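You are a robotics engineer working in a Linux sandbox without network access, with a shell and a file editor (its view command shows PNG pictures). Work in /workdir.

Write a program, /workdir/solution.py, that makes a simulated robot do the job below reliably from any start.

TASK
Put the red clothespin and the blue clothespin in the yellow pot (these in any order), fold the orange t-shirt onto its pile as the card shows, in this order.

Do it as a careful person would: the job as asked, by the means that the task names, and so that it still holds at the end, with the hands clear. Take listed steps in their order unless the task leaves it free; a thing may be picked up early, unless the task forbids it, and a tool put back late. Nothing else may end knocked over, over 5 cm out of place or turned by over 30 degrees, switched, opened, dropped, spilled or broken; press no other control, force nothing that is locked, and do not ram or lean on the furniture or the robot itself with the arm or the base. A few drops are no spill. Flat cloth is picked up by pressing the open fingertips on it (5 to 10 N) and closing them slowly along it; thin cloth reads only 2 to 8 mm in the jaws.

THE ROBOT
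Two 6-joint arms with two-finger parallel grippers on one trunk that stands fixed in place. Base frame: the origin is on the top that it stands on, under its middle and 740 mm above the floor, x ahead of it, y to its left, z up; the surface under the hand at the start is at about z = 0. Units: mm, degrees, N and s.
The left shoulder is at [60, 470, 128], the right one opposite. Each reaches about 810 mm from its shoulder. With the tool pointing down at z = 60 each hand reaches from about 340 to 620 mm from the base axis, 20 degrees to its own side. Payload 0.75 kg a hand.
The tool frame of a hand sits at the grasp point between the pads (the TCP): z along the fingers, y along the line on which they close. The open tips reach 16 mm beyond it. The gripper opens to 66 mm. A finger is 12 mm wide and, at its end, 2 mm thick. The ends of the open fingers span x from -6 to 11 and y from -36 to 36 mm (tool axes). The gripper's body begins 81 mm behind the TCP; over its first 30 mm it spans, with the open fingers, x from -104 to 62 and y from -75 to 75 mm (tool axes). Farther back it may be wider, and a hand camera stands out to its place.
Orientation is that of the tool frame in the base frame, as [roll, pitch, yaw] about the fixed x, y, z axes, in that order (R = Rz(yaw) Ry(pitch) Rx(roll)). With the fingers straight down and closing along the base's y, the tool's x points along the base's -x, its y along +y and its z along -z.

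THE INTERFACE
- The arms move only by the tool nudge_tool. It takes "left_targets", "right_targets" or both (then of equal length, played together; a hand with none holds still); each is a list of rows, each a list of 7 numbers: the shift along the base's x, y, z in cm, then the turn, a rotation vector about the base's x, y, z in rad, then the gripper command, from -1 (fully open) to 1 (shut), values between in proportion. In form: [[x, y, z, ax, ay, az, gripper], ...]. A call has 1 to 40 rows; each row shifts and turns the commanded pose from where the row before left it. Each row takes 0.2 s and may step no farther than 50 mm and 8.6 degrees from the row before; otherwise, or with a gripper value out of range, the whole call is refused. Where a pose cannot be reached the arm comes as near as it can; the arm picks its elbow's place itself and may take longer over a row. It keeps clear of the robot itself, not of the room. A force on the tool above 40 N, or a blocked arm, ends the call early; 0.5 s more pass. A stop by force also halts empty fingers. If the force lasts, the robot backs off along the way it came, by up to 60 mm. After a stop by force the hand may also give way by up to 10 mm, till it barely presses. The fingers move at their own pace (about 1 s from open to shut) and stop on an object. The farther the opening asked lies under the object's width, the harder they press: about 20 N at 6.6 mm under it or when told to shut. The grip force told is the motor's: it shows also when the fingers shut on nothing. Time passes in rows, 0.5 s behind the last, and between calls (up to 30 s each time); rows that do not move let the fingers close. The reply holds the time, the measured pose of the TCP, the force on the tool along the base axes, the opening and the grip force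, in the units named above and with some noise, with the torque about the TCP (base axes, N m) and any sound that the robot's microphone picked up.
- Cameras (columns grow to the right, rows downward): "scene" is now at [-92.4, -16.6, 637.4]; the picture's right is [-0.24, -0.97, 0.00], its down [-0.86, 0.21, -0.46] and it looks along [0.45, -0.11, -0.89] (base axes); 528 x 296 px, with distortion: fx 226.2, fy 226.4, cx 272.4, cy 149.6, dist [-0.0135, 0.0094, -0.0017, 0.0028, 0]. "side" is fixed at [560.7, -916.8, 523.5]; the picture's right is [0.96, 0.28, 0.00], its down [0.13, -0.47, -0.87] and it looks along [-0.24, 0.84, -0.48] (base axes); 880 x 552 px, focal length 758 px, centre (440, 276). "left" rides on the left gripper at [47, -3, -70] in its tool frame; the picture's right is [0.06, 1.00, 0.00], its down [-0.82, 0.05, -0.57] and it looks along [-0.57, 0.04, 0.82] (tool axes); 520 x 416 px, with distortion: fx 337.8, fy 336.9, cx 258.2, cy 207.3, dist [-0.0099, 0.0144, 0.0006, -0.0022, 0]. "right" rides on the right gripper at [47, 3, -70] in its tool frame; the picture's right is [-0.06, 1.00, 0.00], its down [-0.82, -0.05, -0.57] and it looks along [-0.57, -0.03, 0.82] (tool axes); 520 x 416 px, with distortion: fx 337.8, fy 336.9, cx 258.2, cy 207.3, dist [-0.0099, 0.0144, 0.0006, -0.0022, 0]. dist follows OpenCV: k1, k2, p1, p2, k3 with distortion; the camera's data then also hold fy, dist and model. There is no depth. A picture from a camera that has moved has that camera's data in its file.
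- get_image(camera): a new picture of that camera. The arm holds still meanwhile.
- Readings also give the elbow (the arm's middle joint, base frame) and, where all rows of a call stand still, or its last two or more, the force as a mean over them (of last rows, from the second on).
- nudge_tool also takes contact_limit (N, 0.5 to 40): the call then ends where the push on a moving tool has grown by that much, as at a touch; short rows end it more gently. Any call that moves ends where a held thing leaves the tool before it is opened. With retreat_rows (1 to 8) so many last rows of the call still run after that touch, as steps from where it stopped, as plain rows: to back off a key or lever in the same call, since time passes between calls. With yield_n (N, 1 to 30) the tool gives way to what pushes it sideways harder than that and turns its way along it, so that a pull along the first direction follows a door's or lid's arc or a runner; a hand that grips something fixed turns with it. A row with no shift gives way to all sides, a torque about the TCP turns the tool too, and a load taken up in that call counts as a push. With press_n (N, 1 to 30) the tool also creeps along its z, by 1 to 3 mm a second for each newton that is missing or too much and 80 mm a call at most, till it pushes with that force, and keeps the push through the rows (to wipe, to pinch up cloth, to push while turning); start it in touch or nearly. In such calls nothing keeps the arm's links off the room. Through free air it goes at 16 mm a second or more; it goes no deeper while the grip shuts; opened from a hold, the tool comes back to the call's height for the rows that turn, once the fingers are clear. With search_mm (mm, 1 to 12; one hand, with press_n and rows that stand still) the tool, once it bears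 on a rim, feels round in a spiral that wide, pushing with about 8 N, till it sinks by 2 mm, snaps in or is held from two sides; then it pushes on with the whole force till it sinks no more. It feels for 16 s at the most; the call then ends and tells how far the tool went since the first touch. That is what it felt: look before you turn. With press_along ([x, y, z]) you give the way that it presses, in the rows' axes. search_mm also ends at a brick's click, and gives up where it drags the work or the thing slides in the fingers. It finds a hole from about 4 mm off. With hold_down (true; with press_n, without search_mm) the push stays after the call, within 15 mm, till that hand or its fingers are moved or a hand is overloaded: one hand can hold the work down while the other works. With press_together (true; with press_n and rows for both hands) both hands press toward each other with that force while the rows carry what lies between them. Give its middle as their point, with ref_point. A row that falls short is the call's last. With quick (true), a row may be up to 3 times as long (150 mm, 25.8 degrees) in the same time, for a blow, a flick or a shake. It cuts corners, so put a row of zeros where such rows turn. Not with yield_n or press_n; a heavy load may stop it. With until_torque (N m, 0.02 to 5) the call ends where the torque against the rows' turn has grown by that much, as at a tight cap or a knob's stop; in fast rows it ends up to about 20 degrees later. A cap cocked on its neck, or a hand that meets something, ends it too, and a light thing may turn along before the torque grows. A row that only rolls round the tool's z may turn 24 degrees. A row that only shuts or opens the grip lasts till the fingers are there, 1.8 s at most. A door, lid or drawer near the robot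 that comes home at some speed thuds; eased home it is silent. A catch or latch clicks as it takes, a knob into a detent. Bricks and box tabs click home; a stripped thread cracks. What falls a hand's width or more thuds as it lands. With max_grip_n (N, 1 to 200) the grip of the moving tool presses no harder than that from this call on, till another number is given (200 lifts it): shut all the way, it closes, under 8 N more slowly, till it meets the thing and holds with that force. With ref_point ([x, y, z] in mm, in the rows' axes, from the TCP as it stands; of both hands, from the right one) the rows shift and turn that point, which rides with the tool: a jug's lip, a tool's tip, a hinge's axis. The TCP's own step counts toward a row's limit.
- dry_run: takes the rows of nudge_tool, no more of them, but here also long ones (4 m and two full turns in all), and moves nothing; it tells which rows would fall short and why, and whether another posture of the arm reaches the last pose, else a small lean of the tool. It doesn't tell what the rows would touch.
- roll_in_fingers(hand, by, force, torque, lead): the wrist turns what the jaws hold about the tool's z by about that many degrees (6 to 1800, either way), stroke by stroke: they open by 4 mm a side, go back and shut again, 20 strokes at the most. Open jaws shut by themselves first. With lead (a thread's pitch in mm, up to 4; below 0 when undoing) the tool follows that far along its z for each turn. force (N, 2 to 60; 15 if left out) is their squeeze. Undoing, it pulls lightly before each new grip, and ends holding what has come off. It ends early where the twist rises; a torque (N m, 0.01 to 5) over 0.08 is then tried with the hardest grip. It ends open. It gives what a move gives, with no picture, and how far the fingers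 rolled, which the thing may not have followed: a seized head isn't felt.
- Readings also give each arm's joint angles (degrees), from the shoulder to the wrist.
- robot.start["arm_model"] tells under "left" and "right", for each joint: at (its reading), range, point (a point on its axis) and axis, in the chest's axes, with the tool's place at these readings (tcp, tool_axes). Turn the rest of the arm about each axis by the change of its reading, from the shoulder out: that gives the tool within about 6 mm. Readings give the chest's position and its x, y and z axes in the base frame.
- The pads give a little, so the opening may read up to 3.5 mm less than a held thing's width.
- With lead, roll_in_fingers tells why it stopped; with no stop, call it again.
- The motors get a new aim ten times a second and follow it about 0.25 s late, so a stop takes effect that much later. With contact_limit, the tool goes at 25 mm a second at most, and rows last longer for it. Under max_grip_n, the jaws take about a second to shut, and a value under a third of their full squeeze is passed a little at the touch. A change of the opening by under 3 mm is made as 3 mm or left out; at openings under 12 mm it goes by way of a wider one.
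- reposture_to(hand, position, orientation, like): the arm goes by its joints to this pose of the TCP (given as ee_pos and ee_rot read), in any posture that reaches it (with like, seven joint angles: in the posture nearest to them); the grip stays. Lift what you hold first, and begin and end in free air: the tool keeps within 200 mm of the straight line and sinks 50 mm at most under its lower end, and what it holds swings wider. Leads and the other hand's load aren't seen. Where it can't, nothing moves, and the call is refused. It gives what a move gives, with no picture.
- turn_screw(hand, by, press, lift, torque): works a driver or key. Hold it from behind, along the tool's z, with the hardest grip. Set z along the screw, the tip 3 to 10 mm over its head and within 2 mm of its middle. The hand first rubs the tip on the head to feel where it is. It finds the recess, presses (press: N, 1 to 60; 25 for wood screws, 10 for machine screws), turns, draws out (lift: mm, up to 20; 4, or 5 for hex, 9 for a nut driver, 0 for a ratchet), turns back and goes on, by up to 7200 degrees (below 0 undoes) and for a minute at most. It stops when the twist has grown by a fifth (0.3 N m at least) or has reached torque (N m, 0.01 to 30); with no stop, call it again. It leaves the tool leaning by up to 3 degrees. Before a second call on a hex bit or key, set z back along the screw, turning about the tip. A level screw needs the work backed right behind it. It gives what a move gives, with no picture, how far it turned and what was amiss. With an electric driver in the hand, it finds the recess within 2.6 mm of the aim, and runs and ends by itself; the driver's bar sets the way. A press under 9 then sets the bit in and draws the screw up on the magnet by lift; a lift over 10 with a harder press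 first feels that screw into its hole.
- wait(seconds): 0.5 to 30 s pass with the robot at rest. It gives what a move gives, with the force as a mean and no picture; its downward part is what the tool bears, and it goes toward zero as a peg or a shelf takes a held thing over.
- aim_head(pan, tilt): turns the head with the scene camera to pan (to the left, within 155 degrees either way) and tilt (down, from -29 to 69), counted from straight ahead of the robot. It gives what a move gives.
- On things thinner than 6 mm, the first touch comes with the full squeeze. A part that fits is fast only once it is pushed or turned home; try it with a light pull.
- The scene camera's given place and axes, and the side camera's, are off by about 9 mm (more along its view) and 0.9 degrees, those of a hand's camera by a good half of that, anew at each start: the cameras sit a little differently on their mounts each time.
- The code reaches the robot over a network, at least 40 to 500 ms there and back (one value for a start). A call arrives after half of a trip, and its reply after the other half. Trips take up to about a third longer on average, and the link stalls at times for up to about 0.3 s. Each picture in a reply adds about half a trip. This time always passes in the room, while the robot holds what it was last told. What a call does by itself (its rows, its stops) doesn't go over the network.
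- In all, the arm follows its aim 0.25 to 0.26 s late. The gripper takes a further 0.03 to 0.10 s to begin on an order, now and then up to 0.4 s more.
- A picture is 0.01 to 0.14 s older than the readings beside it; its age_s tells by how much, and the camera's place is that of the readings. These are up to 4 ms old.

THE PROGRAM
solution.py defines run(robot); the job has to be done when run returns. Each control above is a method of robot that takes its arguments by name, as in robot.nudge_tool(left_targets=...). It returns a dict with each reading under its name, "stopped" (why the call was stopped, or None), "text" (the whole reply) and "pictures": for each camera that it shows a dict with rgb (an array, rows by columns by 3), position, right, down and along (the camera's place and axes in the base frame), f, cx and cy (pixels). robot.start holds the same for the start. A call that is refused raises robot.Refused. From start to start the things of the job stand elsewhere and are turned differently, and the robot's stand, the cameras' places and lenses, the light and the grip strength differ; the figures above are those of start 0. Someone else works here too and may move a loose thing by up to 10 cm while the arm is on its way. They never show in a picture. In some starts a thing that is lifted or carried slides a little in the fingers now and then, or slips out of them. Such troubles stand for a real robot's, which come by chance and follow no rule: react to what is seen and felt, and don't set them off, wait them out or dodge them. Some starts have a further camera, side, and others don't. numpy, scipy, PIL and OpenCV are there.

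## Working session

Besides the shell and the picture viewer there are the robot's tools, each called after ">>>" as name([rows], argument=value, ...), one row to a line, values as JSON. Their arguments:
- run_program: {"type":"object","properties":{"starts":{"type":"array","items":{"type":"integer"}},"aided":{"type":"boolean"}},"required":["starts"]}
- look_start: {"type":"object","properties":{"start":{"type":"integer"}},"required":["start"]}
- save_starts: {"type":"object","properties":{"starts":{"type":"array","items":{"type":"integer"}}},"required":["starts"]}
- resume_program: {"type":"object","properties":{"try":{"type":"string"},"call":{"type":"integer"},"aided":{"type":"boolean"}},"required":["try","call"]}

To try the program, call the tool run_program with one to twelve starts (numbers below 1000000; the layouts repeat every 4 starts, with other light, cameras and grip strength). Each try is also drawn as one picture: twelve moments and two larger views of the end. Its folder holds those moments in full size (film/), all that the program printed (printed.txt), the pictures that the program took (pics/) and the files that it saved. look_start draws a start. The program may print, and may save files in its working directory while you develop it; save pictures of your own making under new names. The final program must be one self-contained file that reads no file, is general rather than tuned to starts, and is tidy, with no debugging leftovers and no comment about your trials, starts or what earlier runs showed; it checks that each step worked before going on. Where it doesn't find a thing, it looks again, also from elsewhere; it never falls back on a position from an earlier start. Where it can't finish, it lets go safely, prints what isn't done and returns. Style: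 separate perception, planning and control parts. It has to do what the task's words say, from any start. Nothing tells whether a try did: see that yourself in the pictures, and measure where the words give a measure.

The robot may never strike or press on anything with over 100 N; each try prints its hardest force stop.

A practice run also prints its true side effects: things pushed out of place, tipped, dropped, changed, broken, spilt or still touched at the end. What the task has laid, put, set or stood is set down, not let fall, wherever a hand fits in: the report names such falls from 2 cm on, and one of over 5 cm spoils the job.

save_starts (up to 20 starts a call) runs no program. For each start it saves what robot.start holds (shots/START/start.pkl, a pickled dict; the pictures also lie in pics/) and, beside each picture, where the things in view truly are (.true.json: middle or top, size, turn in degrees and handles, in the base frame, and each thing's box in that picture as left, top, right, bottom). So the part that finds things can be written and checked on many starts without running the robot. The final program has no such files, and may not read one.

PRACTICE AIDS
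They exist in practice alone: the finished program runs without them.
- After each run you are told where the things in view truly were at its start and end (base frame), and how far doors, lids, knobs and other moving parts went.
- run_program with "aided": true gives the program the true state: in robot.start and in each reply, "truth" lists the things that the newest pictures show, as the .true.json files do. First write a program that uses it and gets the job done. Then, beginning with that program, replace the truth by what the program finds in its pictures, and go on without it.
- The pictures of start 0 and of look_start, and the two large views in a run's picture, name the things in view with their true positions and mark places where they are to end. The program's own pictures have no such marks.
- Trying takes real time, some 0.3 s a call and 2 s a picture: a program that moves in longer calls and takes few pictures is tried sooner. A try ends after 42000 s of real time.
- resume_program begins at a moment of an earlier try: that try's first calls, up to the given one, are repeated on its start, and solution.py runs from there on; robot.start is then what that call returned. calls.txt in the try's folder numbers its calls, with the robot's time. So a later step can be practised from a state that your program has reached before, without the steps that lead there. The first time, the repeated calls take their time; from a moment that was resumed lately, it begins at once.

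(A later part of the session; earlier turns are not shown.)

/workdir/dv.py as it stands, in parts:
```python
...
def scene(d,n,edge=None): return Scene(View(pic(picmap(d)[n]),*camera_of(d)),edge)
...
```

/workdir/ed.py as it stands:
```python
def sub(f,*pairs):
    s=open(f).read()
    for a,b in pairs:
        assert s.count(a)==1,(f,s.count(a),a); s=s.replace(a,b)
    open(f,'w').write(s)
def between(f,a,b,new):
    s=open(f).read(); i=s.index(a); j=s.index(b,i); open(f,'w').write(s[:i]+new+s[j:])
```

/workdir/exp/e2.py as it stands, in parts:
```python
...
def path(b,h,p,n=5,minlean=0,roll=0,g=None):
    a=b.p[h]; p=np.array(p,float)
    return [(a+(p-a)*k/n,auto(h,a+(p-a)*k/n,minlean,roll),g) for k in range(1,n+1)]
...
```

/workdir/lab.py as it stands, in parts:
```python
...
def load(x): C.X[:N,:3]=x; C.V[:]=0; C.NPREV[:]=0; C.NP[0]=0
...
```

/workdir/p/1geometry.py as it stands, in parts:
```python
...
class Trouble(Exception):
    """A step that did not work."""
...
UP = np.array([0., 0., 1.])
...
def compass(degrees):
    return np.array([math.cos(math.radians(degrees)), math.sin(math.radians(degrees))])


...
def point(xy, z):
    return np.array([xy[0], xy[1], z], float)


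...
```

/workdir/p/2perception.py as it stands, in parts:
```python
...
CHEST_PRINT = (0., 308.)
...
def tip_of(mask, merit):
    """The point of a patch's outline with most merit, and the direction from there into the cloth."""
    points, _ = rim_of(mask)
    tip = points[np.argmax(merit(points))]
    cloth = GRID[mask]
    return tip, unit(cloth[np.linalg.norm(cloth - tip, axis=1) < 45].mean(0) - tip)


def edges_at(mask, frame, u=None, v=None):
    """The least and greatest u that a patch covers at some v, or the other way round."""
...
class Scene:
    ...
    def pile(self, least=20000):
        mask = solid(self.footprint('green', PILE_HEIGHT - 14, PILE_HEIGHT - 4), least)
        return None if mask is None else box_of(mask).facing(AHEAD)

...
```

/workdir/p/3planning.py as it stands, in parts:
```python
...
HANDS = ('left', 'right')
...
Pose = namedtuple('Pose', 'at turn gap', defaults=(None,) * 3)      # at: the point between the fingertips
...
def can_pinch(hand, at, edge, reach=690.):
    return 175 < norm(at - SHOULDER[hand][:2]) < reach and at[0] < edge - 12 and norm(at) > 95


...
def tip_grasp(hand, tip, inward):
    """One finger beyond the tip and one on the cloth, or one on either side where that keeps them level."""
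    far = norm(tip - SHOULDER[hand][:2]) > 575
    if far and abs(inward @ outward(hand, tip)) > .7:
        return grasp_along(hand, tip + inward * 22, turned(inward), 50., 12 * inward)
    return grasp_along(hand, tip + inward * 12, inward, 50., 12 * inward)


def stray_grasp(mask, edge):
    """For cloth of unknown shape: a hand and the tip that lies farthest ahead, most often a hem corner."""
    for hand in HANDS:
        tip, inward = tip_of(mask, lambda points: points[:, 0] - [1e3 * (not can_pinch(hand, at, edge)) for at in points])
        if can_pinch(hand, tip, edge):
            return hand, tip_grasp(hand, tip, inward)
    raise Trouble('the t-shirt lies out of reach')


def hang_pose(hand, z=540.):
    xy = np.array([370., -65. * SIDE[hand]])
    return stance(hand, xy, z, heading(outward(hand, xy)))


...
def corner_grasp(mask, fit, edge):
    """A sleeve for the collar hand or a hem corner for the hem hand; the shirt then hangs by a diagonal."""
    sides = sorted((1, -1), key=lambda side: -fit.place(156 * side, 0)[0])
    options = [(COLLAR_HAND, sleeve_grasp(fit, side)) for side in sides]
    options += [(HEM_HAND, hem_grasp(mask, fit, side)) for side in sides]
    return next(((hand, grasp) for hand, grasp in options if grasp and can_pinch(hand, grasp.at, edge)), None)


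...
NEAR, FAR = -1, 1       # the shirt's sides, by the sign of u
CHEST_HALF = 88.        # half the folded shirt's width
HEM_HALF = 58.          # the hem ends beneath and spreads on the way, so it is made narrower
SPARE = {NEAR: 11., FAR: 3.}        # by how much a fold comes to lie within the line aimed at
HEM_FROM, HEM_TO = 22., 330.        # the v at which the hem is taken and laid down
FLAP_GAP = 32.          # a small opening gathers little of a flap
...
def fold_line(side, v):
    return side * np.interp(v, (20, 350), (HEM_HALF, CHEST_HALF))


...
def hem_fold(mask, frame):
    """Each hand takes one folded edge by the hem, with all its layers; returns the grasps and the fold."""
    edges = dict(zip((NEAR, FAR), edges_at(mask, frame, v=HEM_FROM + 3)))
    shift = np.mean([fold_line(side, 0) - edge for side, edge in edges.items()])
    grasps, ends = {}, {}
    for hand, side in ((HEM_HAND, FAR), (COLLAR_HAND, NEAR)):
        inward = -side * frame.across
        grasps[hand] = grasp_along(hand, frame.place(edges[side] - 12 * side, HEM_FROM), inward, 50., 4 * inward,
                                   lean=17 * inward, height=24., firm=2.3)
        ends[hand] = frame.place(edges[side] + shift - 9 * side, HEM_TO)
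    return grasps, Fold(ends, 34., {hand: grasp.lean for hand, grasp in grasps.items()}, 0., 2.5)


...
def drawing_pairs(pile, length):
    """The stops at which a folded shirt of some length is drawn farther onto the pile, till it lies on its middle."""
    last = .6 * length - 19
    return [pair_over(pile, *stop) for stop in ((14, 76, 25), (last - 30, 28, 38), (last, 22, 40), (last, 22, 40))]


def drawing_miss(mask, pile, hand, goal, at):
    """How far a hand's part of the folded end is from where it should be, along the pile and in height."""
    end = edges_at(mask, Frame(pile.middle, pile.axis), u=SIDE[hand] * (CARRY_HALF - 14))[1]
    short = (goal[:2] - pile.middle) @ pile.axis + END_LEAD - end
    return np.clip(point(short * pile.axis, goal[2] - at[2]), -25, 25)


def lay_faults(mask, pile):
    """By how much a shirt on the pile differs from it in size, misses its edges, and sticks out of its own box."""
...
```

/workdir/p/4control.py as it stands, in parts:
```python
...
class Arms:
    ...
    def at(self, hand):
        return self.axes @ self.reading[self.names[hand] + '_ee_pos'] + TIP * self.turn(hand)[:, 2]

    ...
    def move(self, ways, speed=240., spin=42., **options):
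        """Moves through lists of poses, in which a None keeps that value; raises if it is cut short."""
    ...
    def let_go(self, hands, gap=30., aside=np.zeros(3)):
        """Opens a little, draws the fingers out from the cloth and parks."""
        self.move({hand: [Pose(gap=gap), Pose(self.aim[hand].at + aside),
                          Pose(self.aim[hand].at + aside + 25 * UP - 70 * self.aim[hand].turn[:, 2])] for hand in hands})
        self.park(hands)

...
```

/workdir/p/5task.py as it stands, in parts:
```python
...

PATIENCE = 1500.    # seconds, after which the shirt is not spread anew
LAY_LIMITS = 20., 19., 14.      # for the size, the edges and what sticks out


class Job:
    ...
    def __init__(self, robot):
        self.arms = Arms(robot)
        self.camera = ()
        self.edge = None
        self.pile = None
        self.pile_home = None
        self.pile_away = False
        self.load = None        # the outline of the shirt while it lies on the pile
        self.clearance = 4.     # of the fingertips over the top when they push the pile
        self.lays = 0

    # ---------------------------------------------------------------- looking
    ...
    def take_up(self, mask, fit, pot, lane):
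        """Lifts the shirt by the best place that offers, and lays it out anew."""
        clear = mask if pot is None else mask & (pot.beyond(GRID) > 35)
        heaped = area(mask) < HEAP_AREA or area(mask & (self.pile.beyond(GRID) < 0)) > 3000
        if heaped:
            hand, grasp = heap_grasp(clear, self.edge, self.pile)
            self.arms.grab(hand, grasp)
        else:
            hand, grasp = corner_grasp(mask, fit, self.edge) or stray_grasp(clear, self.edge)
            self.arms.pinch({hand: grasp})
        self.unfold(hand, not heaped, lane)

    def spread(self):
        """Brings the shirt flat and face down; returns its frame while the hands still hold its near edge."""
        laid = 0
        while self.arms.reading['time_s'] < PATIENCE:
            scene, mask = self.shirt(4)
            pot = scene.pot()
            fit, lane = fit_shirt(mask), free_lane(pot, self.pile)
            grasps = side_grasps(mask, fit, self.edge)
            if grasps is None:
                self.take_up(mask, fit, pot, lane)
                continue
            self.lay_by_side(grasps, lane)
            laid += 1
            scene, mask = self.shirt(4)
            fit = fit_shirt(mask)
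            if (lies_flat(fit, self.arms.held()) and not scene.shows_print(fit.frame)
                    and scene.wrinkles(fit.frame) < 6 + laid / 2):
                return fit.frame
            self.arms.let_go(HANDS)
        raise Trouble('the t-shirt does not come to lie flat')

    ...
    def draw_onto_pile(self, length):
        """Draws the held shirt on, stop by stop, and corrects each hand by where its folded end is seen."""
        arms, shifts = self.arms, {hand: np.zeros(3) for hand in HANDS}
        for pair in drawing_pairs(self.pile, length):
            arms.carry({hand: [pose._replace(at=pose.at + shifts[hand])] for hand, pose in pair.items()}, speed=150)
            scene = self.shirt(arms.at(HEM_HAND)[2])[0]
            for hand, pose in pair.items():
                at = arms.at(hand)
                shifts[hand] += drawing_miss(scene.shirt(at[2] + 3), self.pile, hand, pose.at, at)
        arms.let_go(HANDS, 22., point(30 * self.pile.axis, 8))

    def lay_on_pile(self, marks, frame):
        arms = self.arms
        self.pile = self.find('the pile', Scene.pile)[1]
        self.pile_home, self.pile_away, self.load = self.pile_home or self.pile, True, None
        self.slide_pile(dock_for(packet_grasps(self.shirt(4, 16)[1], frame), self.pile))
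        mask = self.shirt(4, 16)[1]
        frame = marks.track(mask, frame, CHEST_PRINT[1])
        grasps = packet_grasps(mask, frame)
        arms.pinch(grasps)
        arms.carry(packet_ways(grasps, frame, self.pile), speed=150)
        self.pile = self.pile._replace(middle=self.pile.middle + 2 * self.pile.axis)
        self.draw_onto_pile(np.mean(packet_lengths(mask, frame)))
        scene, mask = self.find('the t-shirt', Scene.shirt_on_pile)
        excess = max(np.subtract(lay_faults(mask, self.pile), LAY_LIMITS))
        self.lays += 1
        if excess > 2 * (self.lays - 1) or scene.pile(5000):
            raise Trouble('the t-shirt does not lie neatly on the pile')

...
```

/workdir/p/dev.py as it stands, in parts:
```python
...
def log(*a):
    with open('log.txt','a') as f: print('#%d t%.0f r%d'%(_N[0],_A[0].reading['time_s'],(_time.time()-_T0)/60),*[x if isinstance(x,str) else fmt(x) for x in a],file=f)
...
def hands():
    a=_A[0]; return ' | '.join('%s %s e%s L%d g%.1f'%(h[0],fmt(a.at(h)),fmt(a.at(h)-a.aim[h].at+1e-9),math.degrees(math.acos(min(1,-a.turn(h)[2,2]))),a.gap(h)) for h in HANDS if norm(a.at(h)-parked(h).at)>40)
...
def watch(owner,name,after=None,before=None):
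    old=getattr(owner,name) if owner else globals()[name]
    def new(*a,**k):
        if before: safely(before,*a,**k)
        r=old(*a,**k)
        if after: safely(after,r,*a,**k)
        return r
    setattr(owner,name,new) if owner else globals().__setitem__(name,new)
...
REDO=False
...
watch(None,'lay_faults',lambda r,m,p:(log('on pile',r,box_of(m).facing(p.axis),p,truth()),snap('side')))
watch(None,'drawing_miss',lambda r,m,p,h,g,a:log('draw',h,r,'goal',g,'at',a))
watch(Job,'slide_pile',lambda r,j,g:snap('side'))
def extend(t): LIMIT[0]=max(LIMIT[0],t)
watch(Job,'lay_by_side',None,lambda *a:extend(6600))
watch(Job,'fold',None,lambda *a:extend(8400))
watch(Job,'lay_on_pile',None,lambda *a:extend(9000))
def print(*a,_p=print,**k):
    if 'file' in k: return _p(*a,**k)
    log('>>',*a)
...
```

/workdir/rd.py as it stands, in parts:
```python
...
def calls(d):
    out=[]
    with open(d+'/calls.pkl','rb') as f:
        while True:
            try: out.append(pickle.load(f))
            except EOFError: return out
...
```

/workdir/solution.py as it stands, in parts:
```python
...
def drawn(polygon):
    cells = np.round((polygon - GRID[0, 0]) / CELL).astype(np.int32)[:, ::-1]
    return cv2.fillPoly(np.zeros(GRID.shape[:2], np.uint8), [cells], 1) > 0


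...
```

```bash
cd /workdir && ls runs/029_start62/pics | tail -32 | tr '\n' ' '; echo; ls runs/029_start70/pics | tail -32 | tr '\n' ' '; cat > tmp/r1.py <<'E'
import pickle,sys,numpy as np
run,s,a,b=sys.argv[1],sys.argv[2],int(sys.argv[3]),int(sys.argv[4])
f=open(f'runs/{run}_start{s}/calls.pkl','rb')
while 1:
    try: n,t,name,kw,r,aim=pickle.load(f)
    except EOFError: break
    if a<=n<=b and name=='nudge_tool':
        print(n,len(kw.get('right_targets',[])),*[(h[0],r[h+'_ee_pos'],r[h+'_ee_rot'],r[h+'_ft_force'],r[h+'_joint angles']) for h in ('right',)])
E
./py tmp/r1.py 029 62 226 242; ./py tmp/r1.py 029 63 226 242; ./py tmp/r1.py 029 64 178 193
```

```text
252_side.json 252_side.png 254_side.json 254_side.png 255_scene.json 255_scene.png 257_side.json 257_side.png 258_scene.json 258_scene.png 260_side.json 260_side.png 261_scene.json 261_scene.png 263_side.json 263_side.png 264_scene.json 264_scene.png 267_scene.json 267_scene.png 268_side.json 268_side.png 271_scene.json 271_scene.png 278_scene.json 278_scene.png 285_scene.json 285_scene.png 292_scene.json 292_scene.png 293_side.json 293_side.png 
213_right.json 213_right.png 215_side.json 215_side.png 217_side.json 217_side.png 218_scene.json 218_scene.png 220_side.json 220_side.png 221_scene.json 221_scene.png 223_side.json 223_side.png 224_scene.json 224_scene.png 226_side.json 226_side.png 227_scene.json 227_scene.png 230_scene.json 230_scene.png 231_side.json 231_side.png 234_scene.json 234_scene.png 241_scene.json 241_scene.png 248_scene.json 248_scene.png 249_side.json 249_side.png 227 30 ('r', [207.8, 107.4, 184.2], [169.5, 20.6, -107.5], [-1.4, -4.4, 0.1], [72.1, 37.1, 0.0, 45.9, 10.9, 76.8, -2.9])
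229 5 ('r', [309.4, 80.3, 120.3], [153.7, 19.6, -110.0], [-9.8, -12.0, -1.3], [56.1, 46.6, 0.0, 43.8, 30.8, 79.0, -21.7])
232 3 ('r', [363.5, 67.8, 82.0], [138.4, 28.9, -112.6], [-11.3, -10.0, 2.7], [46.5, 55.6, 0.0, 41.2, 49.5, 79.8, -39.9])
235 2 ('r', [400.5, 59.5, 80.2], [133.8, 40.9, -113.7], [-12.8, -7.5, 6.4], [41.7, 59.1, 0.0, 39.8, 59.4, 79.0, -53.9])
238 1 ('r', [409.4, 60.6, 78.8], [134.5, 46.0, -112.7], [-11.2, -6.5, 10.9], [40.9, 59.7, 0.0, 40.2, 62.1, 77.5, -59.9])
241 6 ('r', [483.6, -12.7, 109.2], [138.6, 54.4, -111.2], [6.4, 4.1, -3.1], [30.5, 58.1, 0.0, 39.6, 64.7, 82.8, -69.7])
242 10 ('r', [202.2, -400.0, 293.4], [179.3, -1.0, -140.3], [0.0, -1.7, -4.5], [25.6, -35.3, 0.0, 108.6, 0.5, 107.9, -14.0])
227 29 ('r', [219.7, 107.0, 182.9], [169.2, 20.6, -103.3], [-4.8, -14.2, -5.0], [70.2, 39.3, 0.0, 42.3, 13.2, 79.5, -8.7])
229 5 ('r', [320.8, 84.3, 112.8], [152.9, 23.4, -106.1], [-10.6, -14.3, -2.6], [54.5, 49.3, 0.0, 41.1, 33.8, 79.2, -28.6])
232 3 ('r', [367.9, 72.2, 78.5], [136.4, 39.7, -109.8], [-12.2, -13.1, 0.1], [45.2, 55.9, 0.0, 45.1, 57.5, 76.7, -54.7])
235 2 ('r', [393.4, 68.2, 75.8], [129.8, 56.4, -113.6], [-1.0, 0.7, 2.3], [41.3, 58.7, 0.0, 48.1, 72.3, 75.4, -75.8])
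238 1 ('r', [392.5, 67.8, 70.7], [129.3, 56.6, -113.9], [0.4, -0.3, 2.2], [41.3, 59.0, 0.0, 48.7, 72.8, 75.3, -76.7])
241 5 ('r', [455.5, 6.8, 105.6], [127.5, 58.8, -115.5], [0.0, 1.5, -5.1], [32.5, 60.7, 0.0, 39.6, 72.1, 85.6, -73.8])
242 11 ('r', [198.7, -397.9, 291.3], [179.0, -0.9, -140.0], [0.3, -2.1, -5.3], [26.5, -35.8, 0.0, 109.4, 0.8, 107.6, -13.3])
178 30 ('r', [187.9, 72.7, 188.0], [169.8, 19.0, -96.7], [0.0, 0.7, 3.3], [71.8, 29.7, 0.0, 57.5, 14.1, 76.6, -14.5])
180 5 ('r', [291.7, 63.8, 116.6], [153.8, 17.5, -99.5], [-8.6, -13.7, -2.9], [56.4, 46.8, 0.0, 43.6, 30.9, 85.9, -29.5])
183 3 ('r', [337.8, 57.0, 81.4], [138.0, 34.3, -102.5], [-10.2, -10.3, 0.3], [46.9, 53.2, 0.0, 47.6, 52.8, 82.3, -53.3])
186 2 ('r', [371.1, 51.8, 68.7], [131.4, 49.6, -105.8], [-12.3, -9.3, 1.0], [41.9, 58.2, 0.0, 47.5, 65.8, 81.9, -71.1])
189 1 ('r', [371.3, 52.5, 70.1], [131.3, 50.0, -105.7], [-12.2, -9.7, 1.4], [41.9, 58.3, 0.0, 47.1, 66.0, 82.1, -71.2])
192 6 ('r', [444.5, 3.2, 119.0], [141.5, 64.2, -97.6], [16.9, 11.3, -2.9], [33.0, 58.5, 0.0, 40.5, 70.2, 87.8, -82.1])
193 11 ('r', [198.2, -398.3, 290.6], [179.2, -1.3, -139.6], [-0.1, -1.2, -3.4], [26.8, -35.8, 0.0, 109.6, 0.5, 107.7, -13.5])
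```

```bash
cd /workdir && cat > tmp/r2.py <<'E'
import cv2,numpy as np
rows=[]
for s,names in (('62',['254_side','257_side','260_side','263_side']),):
    ims=[cv2.imread(f'runs/029_start{s}/pics/{n}.png') for n in names]
    ims=[cv2.resize(i[130:370,230:560],None,fx=2.2,fy=2.2,interpolation=cv2.INTER_CUBIC) for i in ims]
    out=np.vstack([np.hstack(ims[:2]),np.hstack(ims[2:])])
cv2.imwrite('tmp/a.png',out)
ims=[cv2.imread(f'runs/029_start62/pics/{n}_scene.png') for n in (255,258,261,264,267)]
ims=[cv2.resize(i[40:220,140:340],None,fx=2.4,fy=2.4,interpolation=cv2.INTER_CUBIC) for i in ims]
ims.append(ims[-1]*0)
cv2.imwrite('tmp/b.png',np.vstack([np.hstack(ims[:3]),np.hstack(ims[3:])]))
E
./py tmp/r2.py
```

```text
(no output)
```

View /workdir/tmp/a.png

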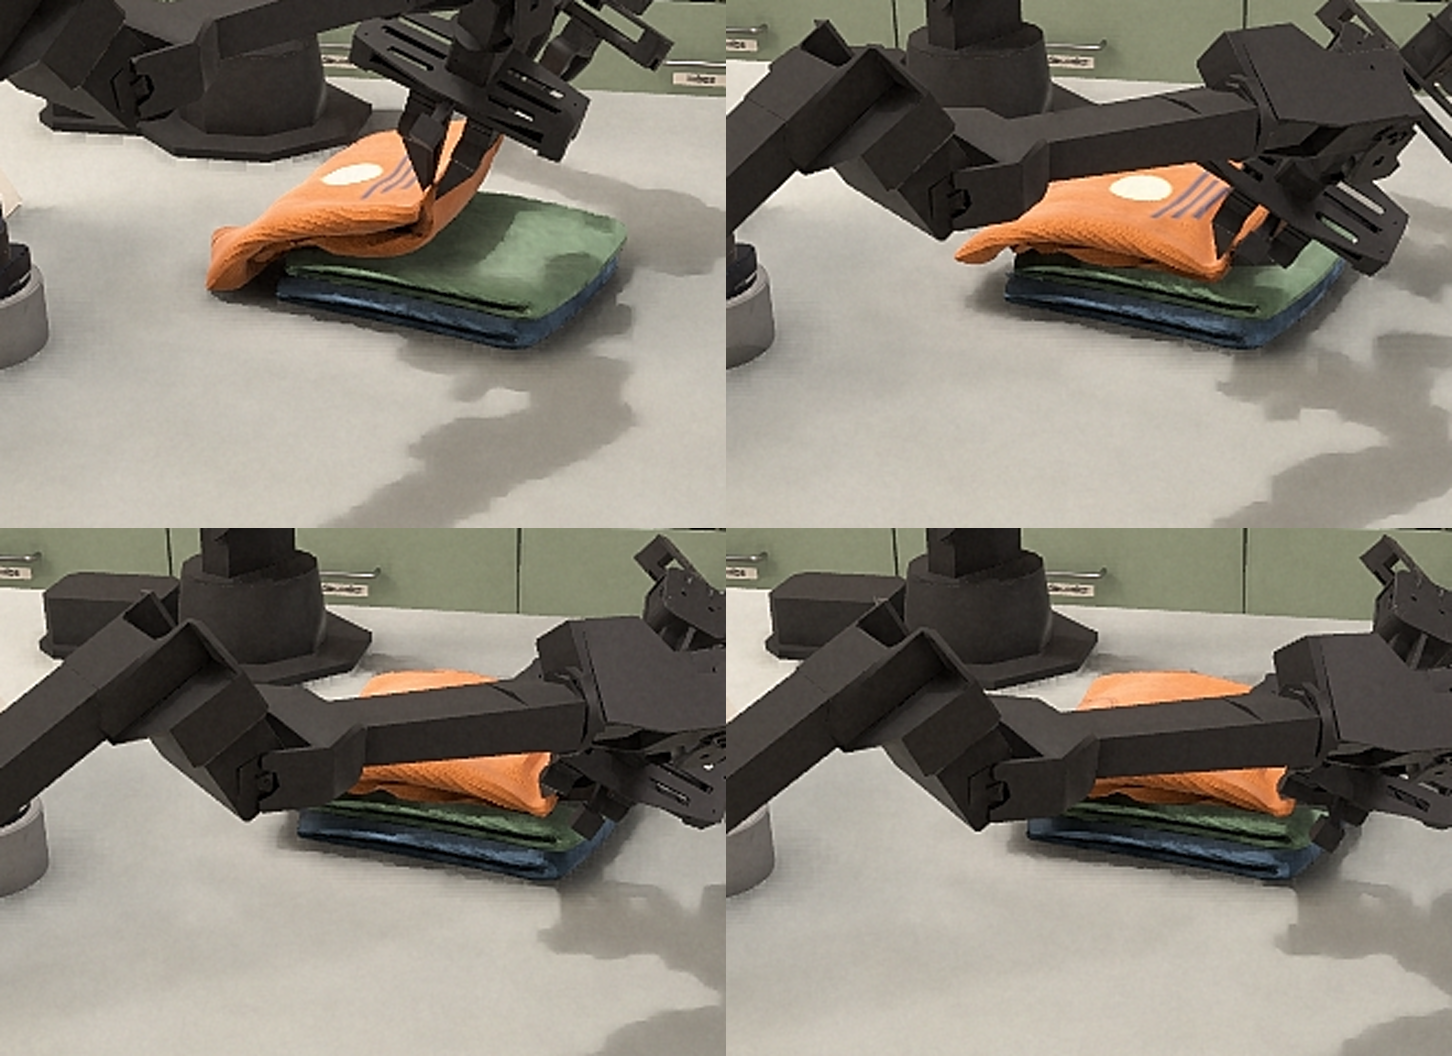

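View /workdir/tmp/b.png

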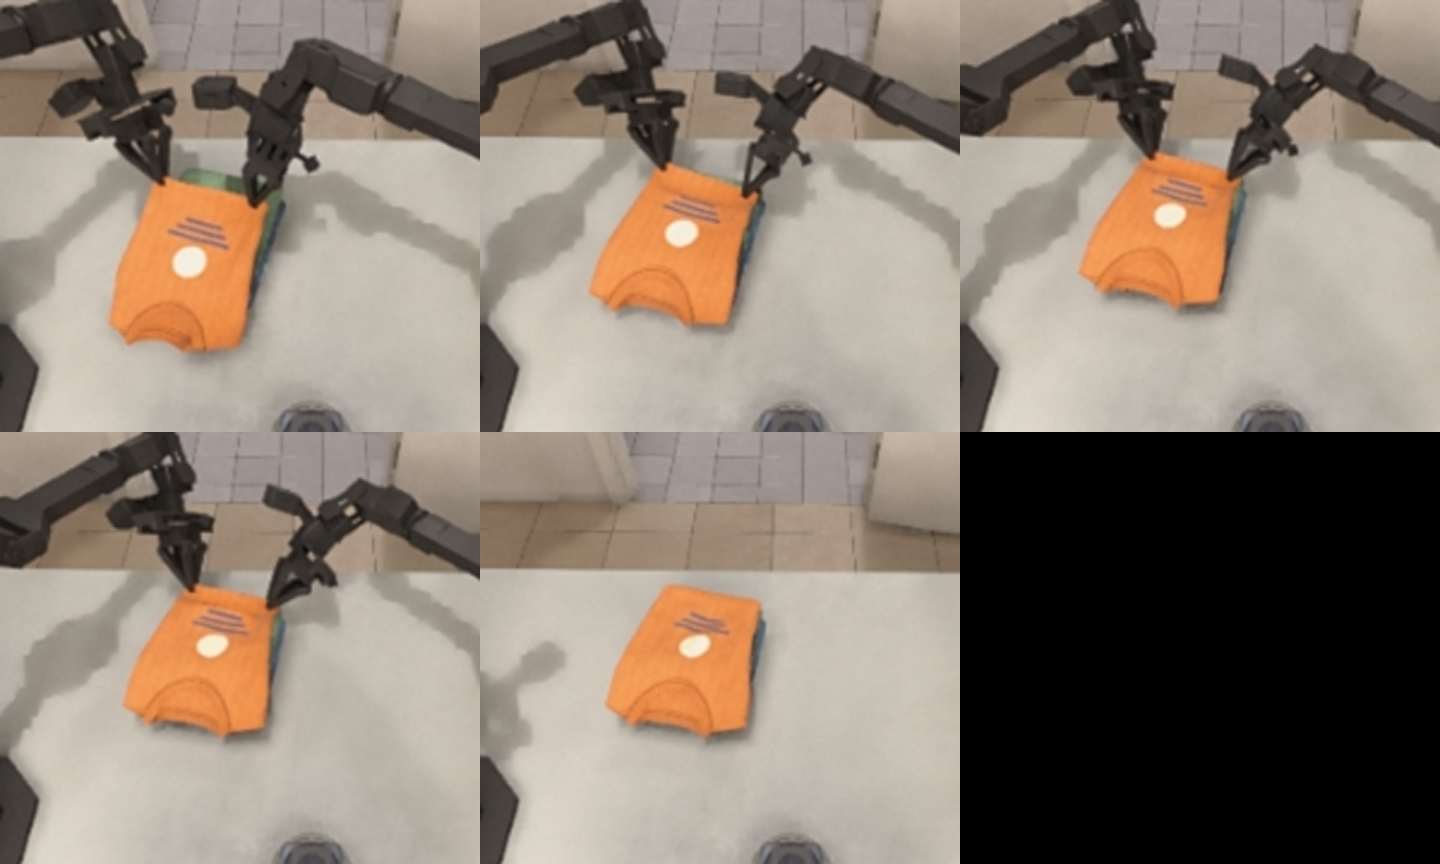

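```bash
cd /workdir && cp -r p old/p029 && python3 - <<'E'
from ed import *
P='p/3planning.py'; T='p/5task.py'
between(P,'def stray_grasp(mask, edge):','def hang_pose','''def stray_grasp(mask, edge, attempt):
    """For cloth of unknown shape: a hand and an outlying tip, which is sought another way at each attempt."""
    way = compass((0, -45, 0, 45)[attempt % 4])
    for hand in HANDS[::-1] if way[1] < 0 else HANDS:
        tip, inward = tip_of(mask, lambda rim: rim @ way - [1e3 * (not can_pinch(hand, at, edge)) for at in rim])
        if can_pinch(hand, tip, edge):
            return hand, tip_grasp(hand, tip, inward)
    raise Trouble('the t-shirt lies out of reach')


''')
sub(P,('CHEST_HALF = 88. ','CHEST_HALF = 85. '),('HEM_HALF = 58. ','HEM_HALF = 63. '),
 ('{NEAR: 11., FAR: 3.}        #','{NEAR: 8.5, FAR: 5.5}       #'),('22., 330.        #','22., 340.        #'),
 ("    shift = np.mean([fold_line(side, 0) - edge for side, edge in edges.items()])\n",
  "    shift = np.mean(edges_at(mask, frame, v=CHEST_PRINT[1])) - np.mean(list(edges.values()))\n"),
 ("((14, 76, 25), (last - 30, 28, 38), (last, 22, 40), (last, 22, 40))]","((14, 76, 25), (last - 30, 40, 38), (last, 36, 40), (last, 36, 40))]"),
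 ('''    """How far a hand's part of the folded end is from where it should be, along the pile and in height."""''',
  '''    """How far a hand's part of the folded end lies short of where it should be, and how far the hand is too low."""'''),
 ("point(short * pile.axis, goal[2] - at[2])","point(short * pile.axis, max(goal[2] - at[2], 0))"))
sub(T,('''LAY_LIMITS = 20., 19., 14.      # for the size, the edges and what sticks out
''','''LAY_LIMITS = np.array([25., 25., 15.])      # for the size, the edges and what sticks out
LAY_MARGINS = np.array([4., 5., 1.])        # kept from these limits as long as there is time to fold again
'''),('PATIENCE = 1500.','PATIENCE = 1300.'),
 ("        self.lays = 0\n","        self.guesses = 0        # grasps in a row at cloth whose shape was not made out\n"),
 ('''            hand, grasp = corner_grasp(mask, fit, self.edge) or stray_grasp(clear, self.edge)
''','''            corner = corner_grasp(mask, fit, self.edge)
            hand, grasp = corner or stray_grasp(clear, self.edge, self.guesses)
            self.guesses = 0 if corner else self.guesses + 1
'''),
 ("            laid += 1\n","            laid, self.guesses = laid + 1, 0\n"),
 ('''        arms.let_go(HANDS, 22., point(30 * self.pile.axis, 8))
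''','''        arms.move({hand: [Pose(arms.aim[hand].at - 10 * UP)] for hand in HANDS})
        arms.let_go(HANDS, 22., point(30 * self.pile.axis, 8))
'''),
 ('''        excess = max(np.subtract(lay_faults(mask, self.pile), LAY_LIMITS))
        self.lays += 1
        if excess > 2 * (self.lays - 1) or scene.pile(5000):
''','''        limits = LAY_LIMITS - LAY_MARGINS * (arms.reading['time_s'] < PATIENCE / 2)
        if any(lay_faults(mask, self.pile) > limits) or scene.pile(5000):
'''))
E
grep -n "lays\|REDO\|LIMIT" p/*.py; cat mkp.sh; cat tmp/l3.py | head -60
```

```text
p/3planning.py:322:    """An arch from each hand to its end, the hand leaning back from what it lays down."""
p/5task.py:4:LAY_LIMITS = np.array([25., 25., 15.])      # for the size, the edges and what sticks out
p/5task.py:162:        """Takes the lowest tip, hand after hand, until the shirt is held by a diagonal, and lays it out."""
p/5task.py:182:        """Draws the hands apart and lays the shirt down."""
p/5task.py:197:        """Lifts the shirt by the best place that offers, and lays it out anew."""
p/5task.py:318:        limits = LAY_LIMITS - LAY_MARGINS * (arms.reading['time_s'] < PATIENCE / 2)
p/dev.py:5:_T0=_time.time(); _N=[0]; TRUTH={}; LIMIT=[5400]; LOCAL=[False]; _A=[None]
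p/dev.py:21:    if _time.time()-_T0>LIMIT[0]: raise Stop
p/dev.py:69:watch(Job,'recover',None,lambda j:(log('RECOVER',hands()),j.lays or LIMIT.__setitem__(0,min(LIMIT[0],7200))))
p/dev.py:70:REDO=False
p/dev.py:72:    if j.lays and not REDO: raise Stop
p/dev.py:77:def extend(t): LIMIT[0]=max(LIMIT[0],t)
#!/bin/bash
# mkp.sh [extra files]: builds solution.py from p/
cd /workdir; cat p/[1-5]*.py "$@" > ${OUT:-solution.py}
# kinematic smoke test of the later stages, cloth switched off
import sys,os; sys.path.insert(0,'/workdir')
import loc,numpy as np
import robot as RB, cloth as C
for seed in map(int,sys.argv[1:]):
    out=f'/workdir/loc/{seed}'; r=RB.Robot(seed,out=out,aided=True,state=(205,-10,-90,False),noise=0.3); os.chdir(out)
    m=loc.load('/workdir/solution.py'); run=C.J.run; C.J.run=lambda n:None
    m.find_fingertips=lambda v,at,R:v.pixels(at); job=m.Job(r); job.get_ready(); job.calibrate(); job.pile=job.find('pile',m.Scene.pile)[1]
    m.Arms.holds=lambda s,h,l=0: s.aim[h].gap==0
    sc,mask=job.shirt(4); fit=m.fit_shirt(mask); lane=m.free_lane(sc.pot(),job.pile); fr=fit.frame; A=job.arms
    def stage(n): print(seed,n,'t%.0f'%r.t,[w for w in r.warn if 'presses' not in w[1]][:6]); r.warn.clear()
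    stage('cal')
    h,g=m.heap_grasp(mask,job.edge,job.pile); A.grab(h,g); m.lay_faults=lambda *a:(0,0,0)
    m.Scene.hanging_length=lambda *a:480.; tip_of=m.tip_of; n=[0]
    def fake(mask,merit):
        n[0]+=1; s=(-1,1)[n[0]%2==0]; return np.array([335.,-25*s]),m.compass(122*s)
    m.tip_of=fake; job.unfold(h,False,lane); stage('unfold'); m.tip_of=tip_of
    g={'left':m.grasp_along('left',np.array([140.,281]),m.compass(-56),50.,0),'right':m.grasp_along('right',np.array([435.,102]),m.compass(171),44.,0)}
    job.lay_by_side(g,lane); A.let_go(m.HANDS); stage('diag side')
    g=m.side_grasps(mask,fit,job.edge); job.lay_by_side(g,lane); stage('side'); print([fr.local(p.at[:2]).round() for p in A.held().values()])
    job.fold(m.side_fold(fr,A.held(),-1)); stage('near')
    A.pinch(g); job.fold(m.side_fold(fr,A.held(),1)); stage('far')
    body=m.drawn(fr.place(np.array([(-64,0),(62,0),(92,420),(-92,420)])))
    g,f=m.hem_fold(body,fr); A.pinch(g); job.fold(f); stage('hem')
    body=m.drawn(fr.place(np.array([(-88,222),(88,222),(92,420),(-92,420)])))
    m.drawing_miss=lambda *a:np.zeros(3); sc.pile=lambda *a:None; job.shirt=lambda *a:(sc,body); find=job.find; job.find=lambda w,f:(sc,body) if "shirt" in w else find(w,f); C.X[:C.N,2]=-500
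    m.Landmarks.track=lambda s,k,f,v=0:f; m.snap=getattr(m,"snap",None); job.lay_on_pile(m.Landmarks(body,fr),fr); stage('pile'); print(np.round(r.pile))
    job.put_pile_back(); stage('back'); print(np.round(r.pile))
    C.J.run=run; os.chdir('/workdir')
```

```bash
cd /workdir && python3 - <<'E'
from ed import *
P='p/3planning.py'; T='p/5task.py'; D='p/dev.py'
sub(P,("(last, 36, 40), (last, 36, 40))]","(last, 36, 40), (last, 26, 40))]"))
sub(T,('''        arms.move({hand: [Pose(arms.aim[hand].at - 10 * UP)] for hand in HANDS})
''',''))
sub(D,("LIMIT=[5400]","LIMIT=[11500]"),
("watch(Job,'recover',None,lambda j:(log('RECOVER',hands()),j.lays or LIMIT.__setitem__(0,min(LIMIT[0],7200))))","watch(Job,'recover',None,lambda j:log('RECOVER',hands()))"),
('''REDO=False
def _stop(j):
    if j.lays and not REDO: raise Stop
watch(Job,'fold_up',None,_stop)
''',''),
("extend(6600)","extend(12300)"),("extend(8400)","extend(13800)"),("extend(9000)","extend(14400)"),
("watch(None,'drawing_miss'",'''_faults=lay_faults; _LAYS=[0]
def lay_faults(m,p):
    r=_faults(m,p); _LAYS[0]+=1
    if _LAYS[0]==1 and _time.time()-_T0<6000 and not LOCAL[0]:
        log('FORCED REDO'); return 99,99,99
    return r
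watch(None,'drawing_miss\''''))
E
./mkp.sh p/dev.py; ./py tmp/l3.py 0 2>&1 | tail -20; tail -5 loc/0/log.txt | cut -c1-200; grep -c "HOOK\|CRASH" loc/0/log.txt
cat > tmp/r3.py <<'E'
import sys; sys.path.insert(0,'/workdir')
import loc,numpy as np,cv2
m=loc.load('/workdir/solution.py')
mask=m.drawn(np.array([(150,-200),(330,-260),(420,0),(380,210),(140,180)],float))
for a in range(4): print(a,m.stray_grasp(mask,480,a))
E
./py tmp/r3.py
```

```text
0 cal t23 []
0 unfold t72 []
0 diag side t94 []
0 side t109 []
[array([-101.,   21.]), array([-133.,  357.])]
0 near t115 []
0 far t129 []
0 hem t146 [(130.9, 'hands collide'), (131.7, 'hands collide'), (131.9, 'hands collide')]
0 pile t189 [(166.7, 'hands collide'), (166.9, 'hands collide'), (167.1, 'hands collide'), (170.5, 'left body hits table'), (170.5, 'hands collide')]
[287. 151.  88.]
0 back t219 []
[295. 397.  88.]
#91 t188 r0 pile box([285,153] -2 234x196) ()
#97 t204 r0 push right [281,50] 88 [285,175] 88
#98 t204 r0 pile box([289,274] -2 234x196) ()
#104 t219 r0 push left [285,172] 88 [290,300] 88
#105 t219 r0 pile box([294,399] -2 234x196) ()
0
0 ('left', Grasp(at=array([409.03128616,   0.82904646]), yaw=-94.32427352117327, gap=50.0, deeper=array([-11.96583935,   0.90481417]), lean=array([0., 0.]), height=18.0, firm=1.3))
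1 ('right', Grasp(at=array([ 325.12223845, -250.14060412]), yaw=26.346617084008173, gap=50.0, deeper=array([-5.32560534, 10.7535077 ]), lean=array([0., 0.]), height=18.0, firm=1.3))
2 ('left', Grasp(at=array([409.03128616,   0.82904646]), yaw=-94.32427352117327, gap=50.0, deeper=array([-11.96583935,   0.90481417]), lean=array([0., 0.]), height=18.0, firm=1.3))
3 ('left', Grasp(at=array([373.42098167, 199.1628975 ]), yaw=-37.586075460727926, gap=50.0, deeper=array([-7.31943116, -9.50925484]), lean=array([0., 0.]), height=18.0, firm=1.3))
```

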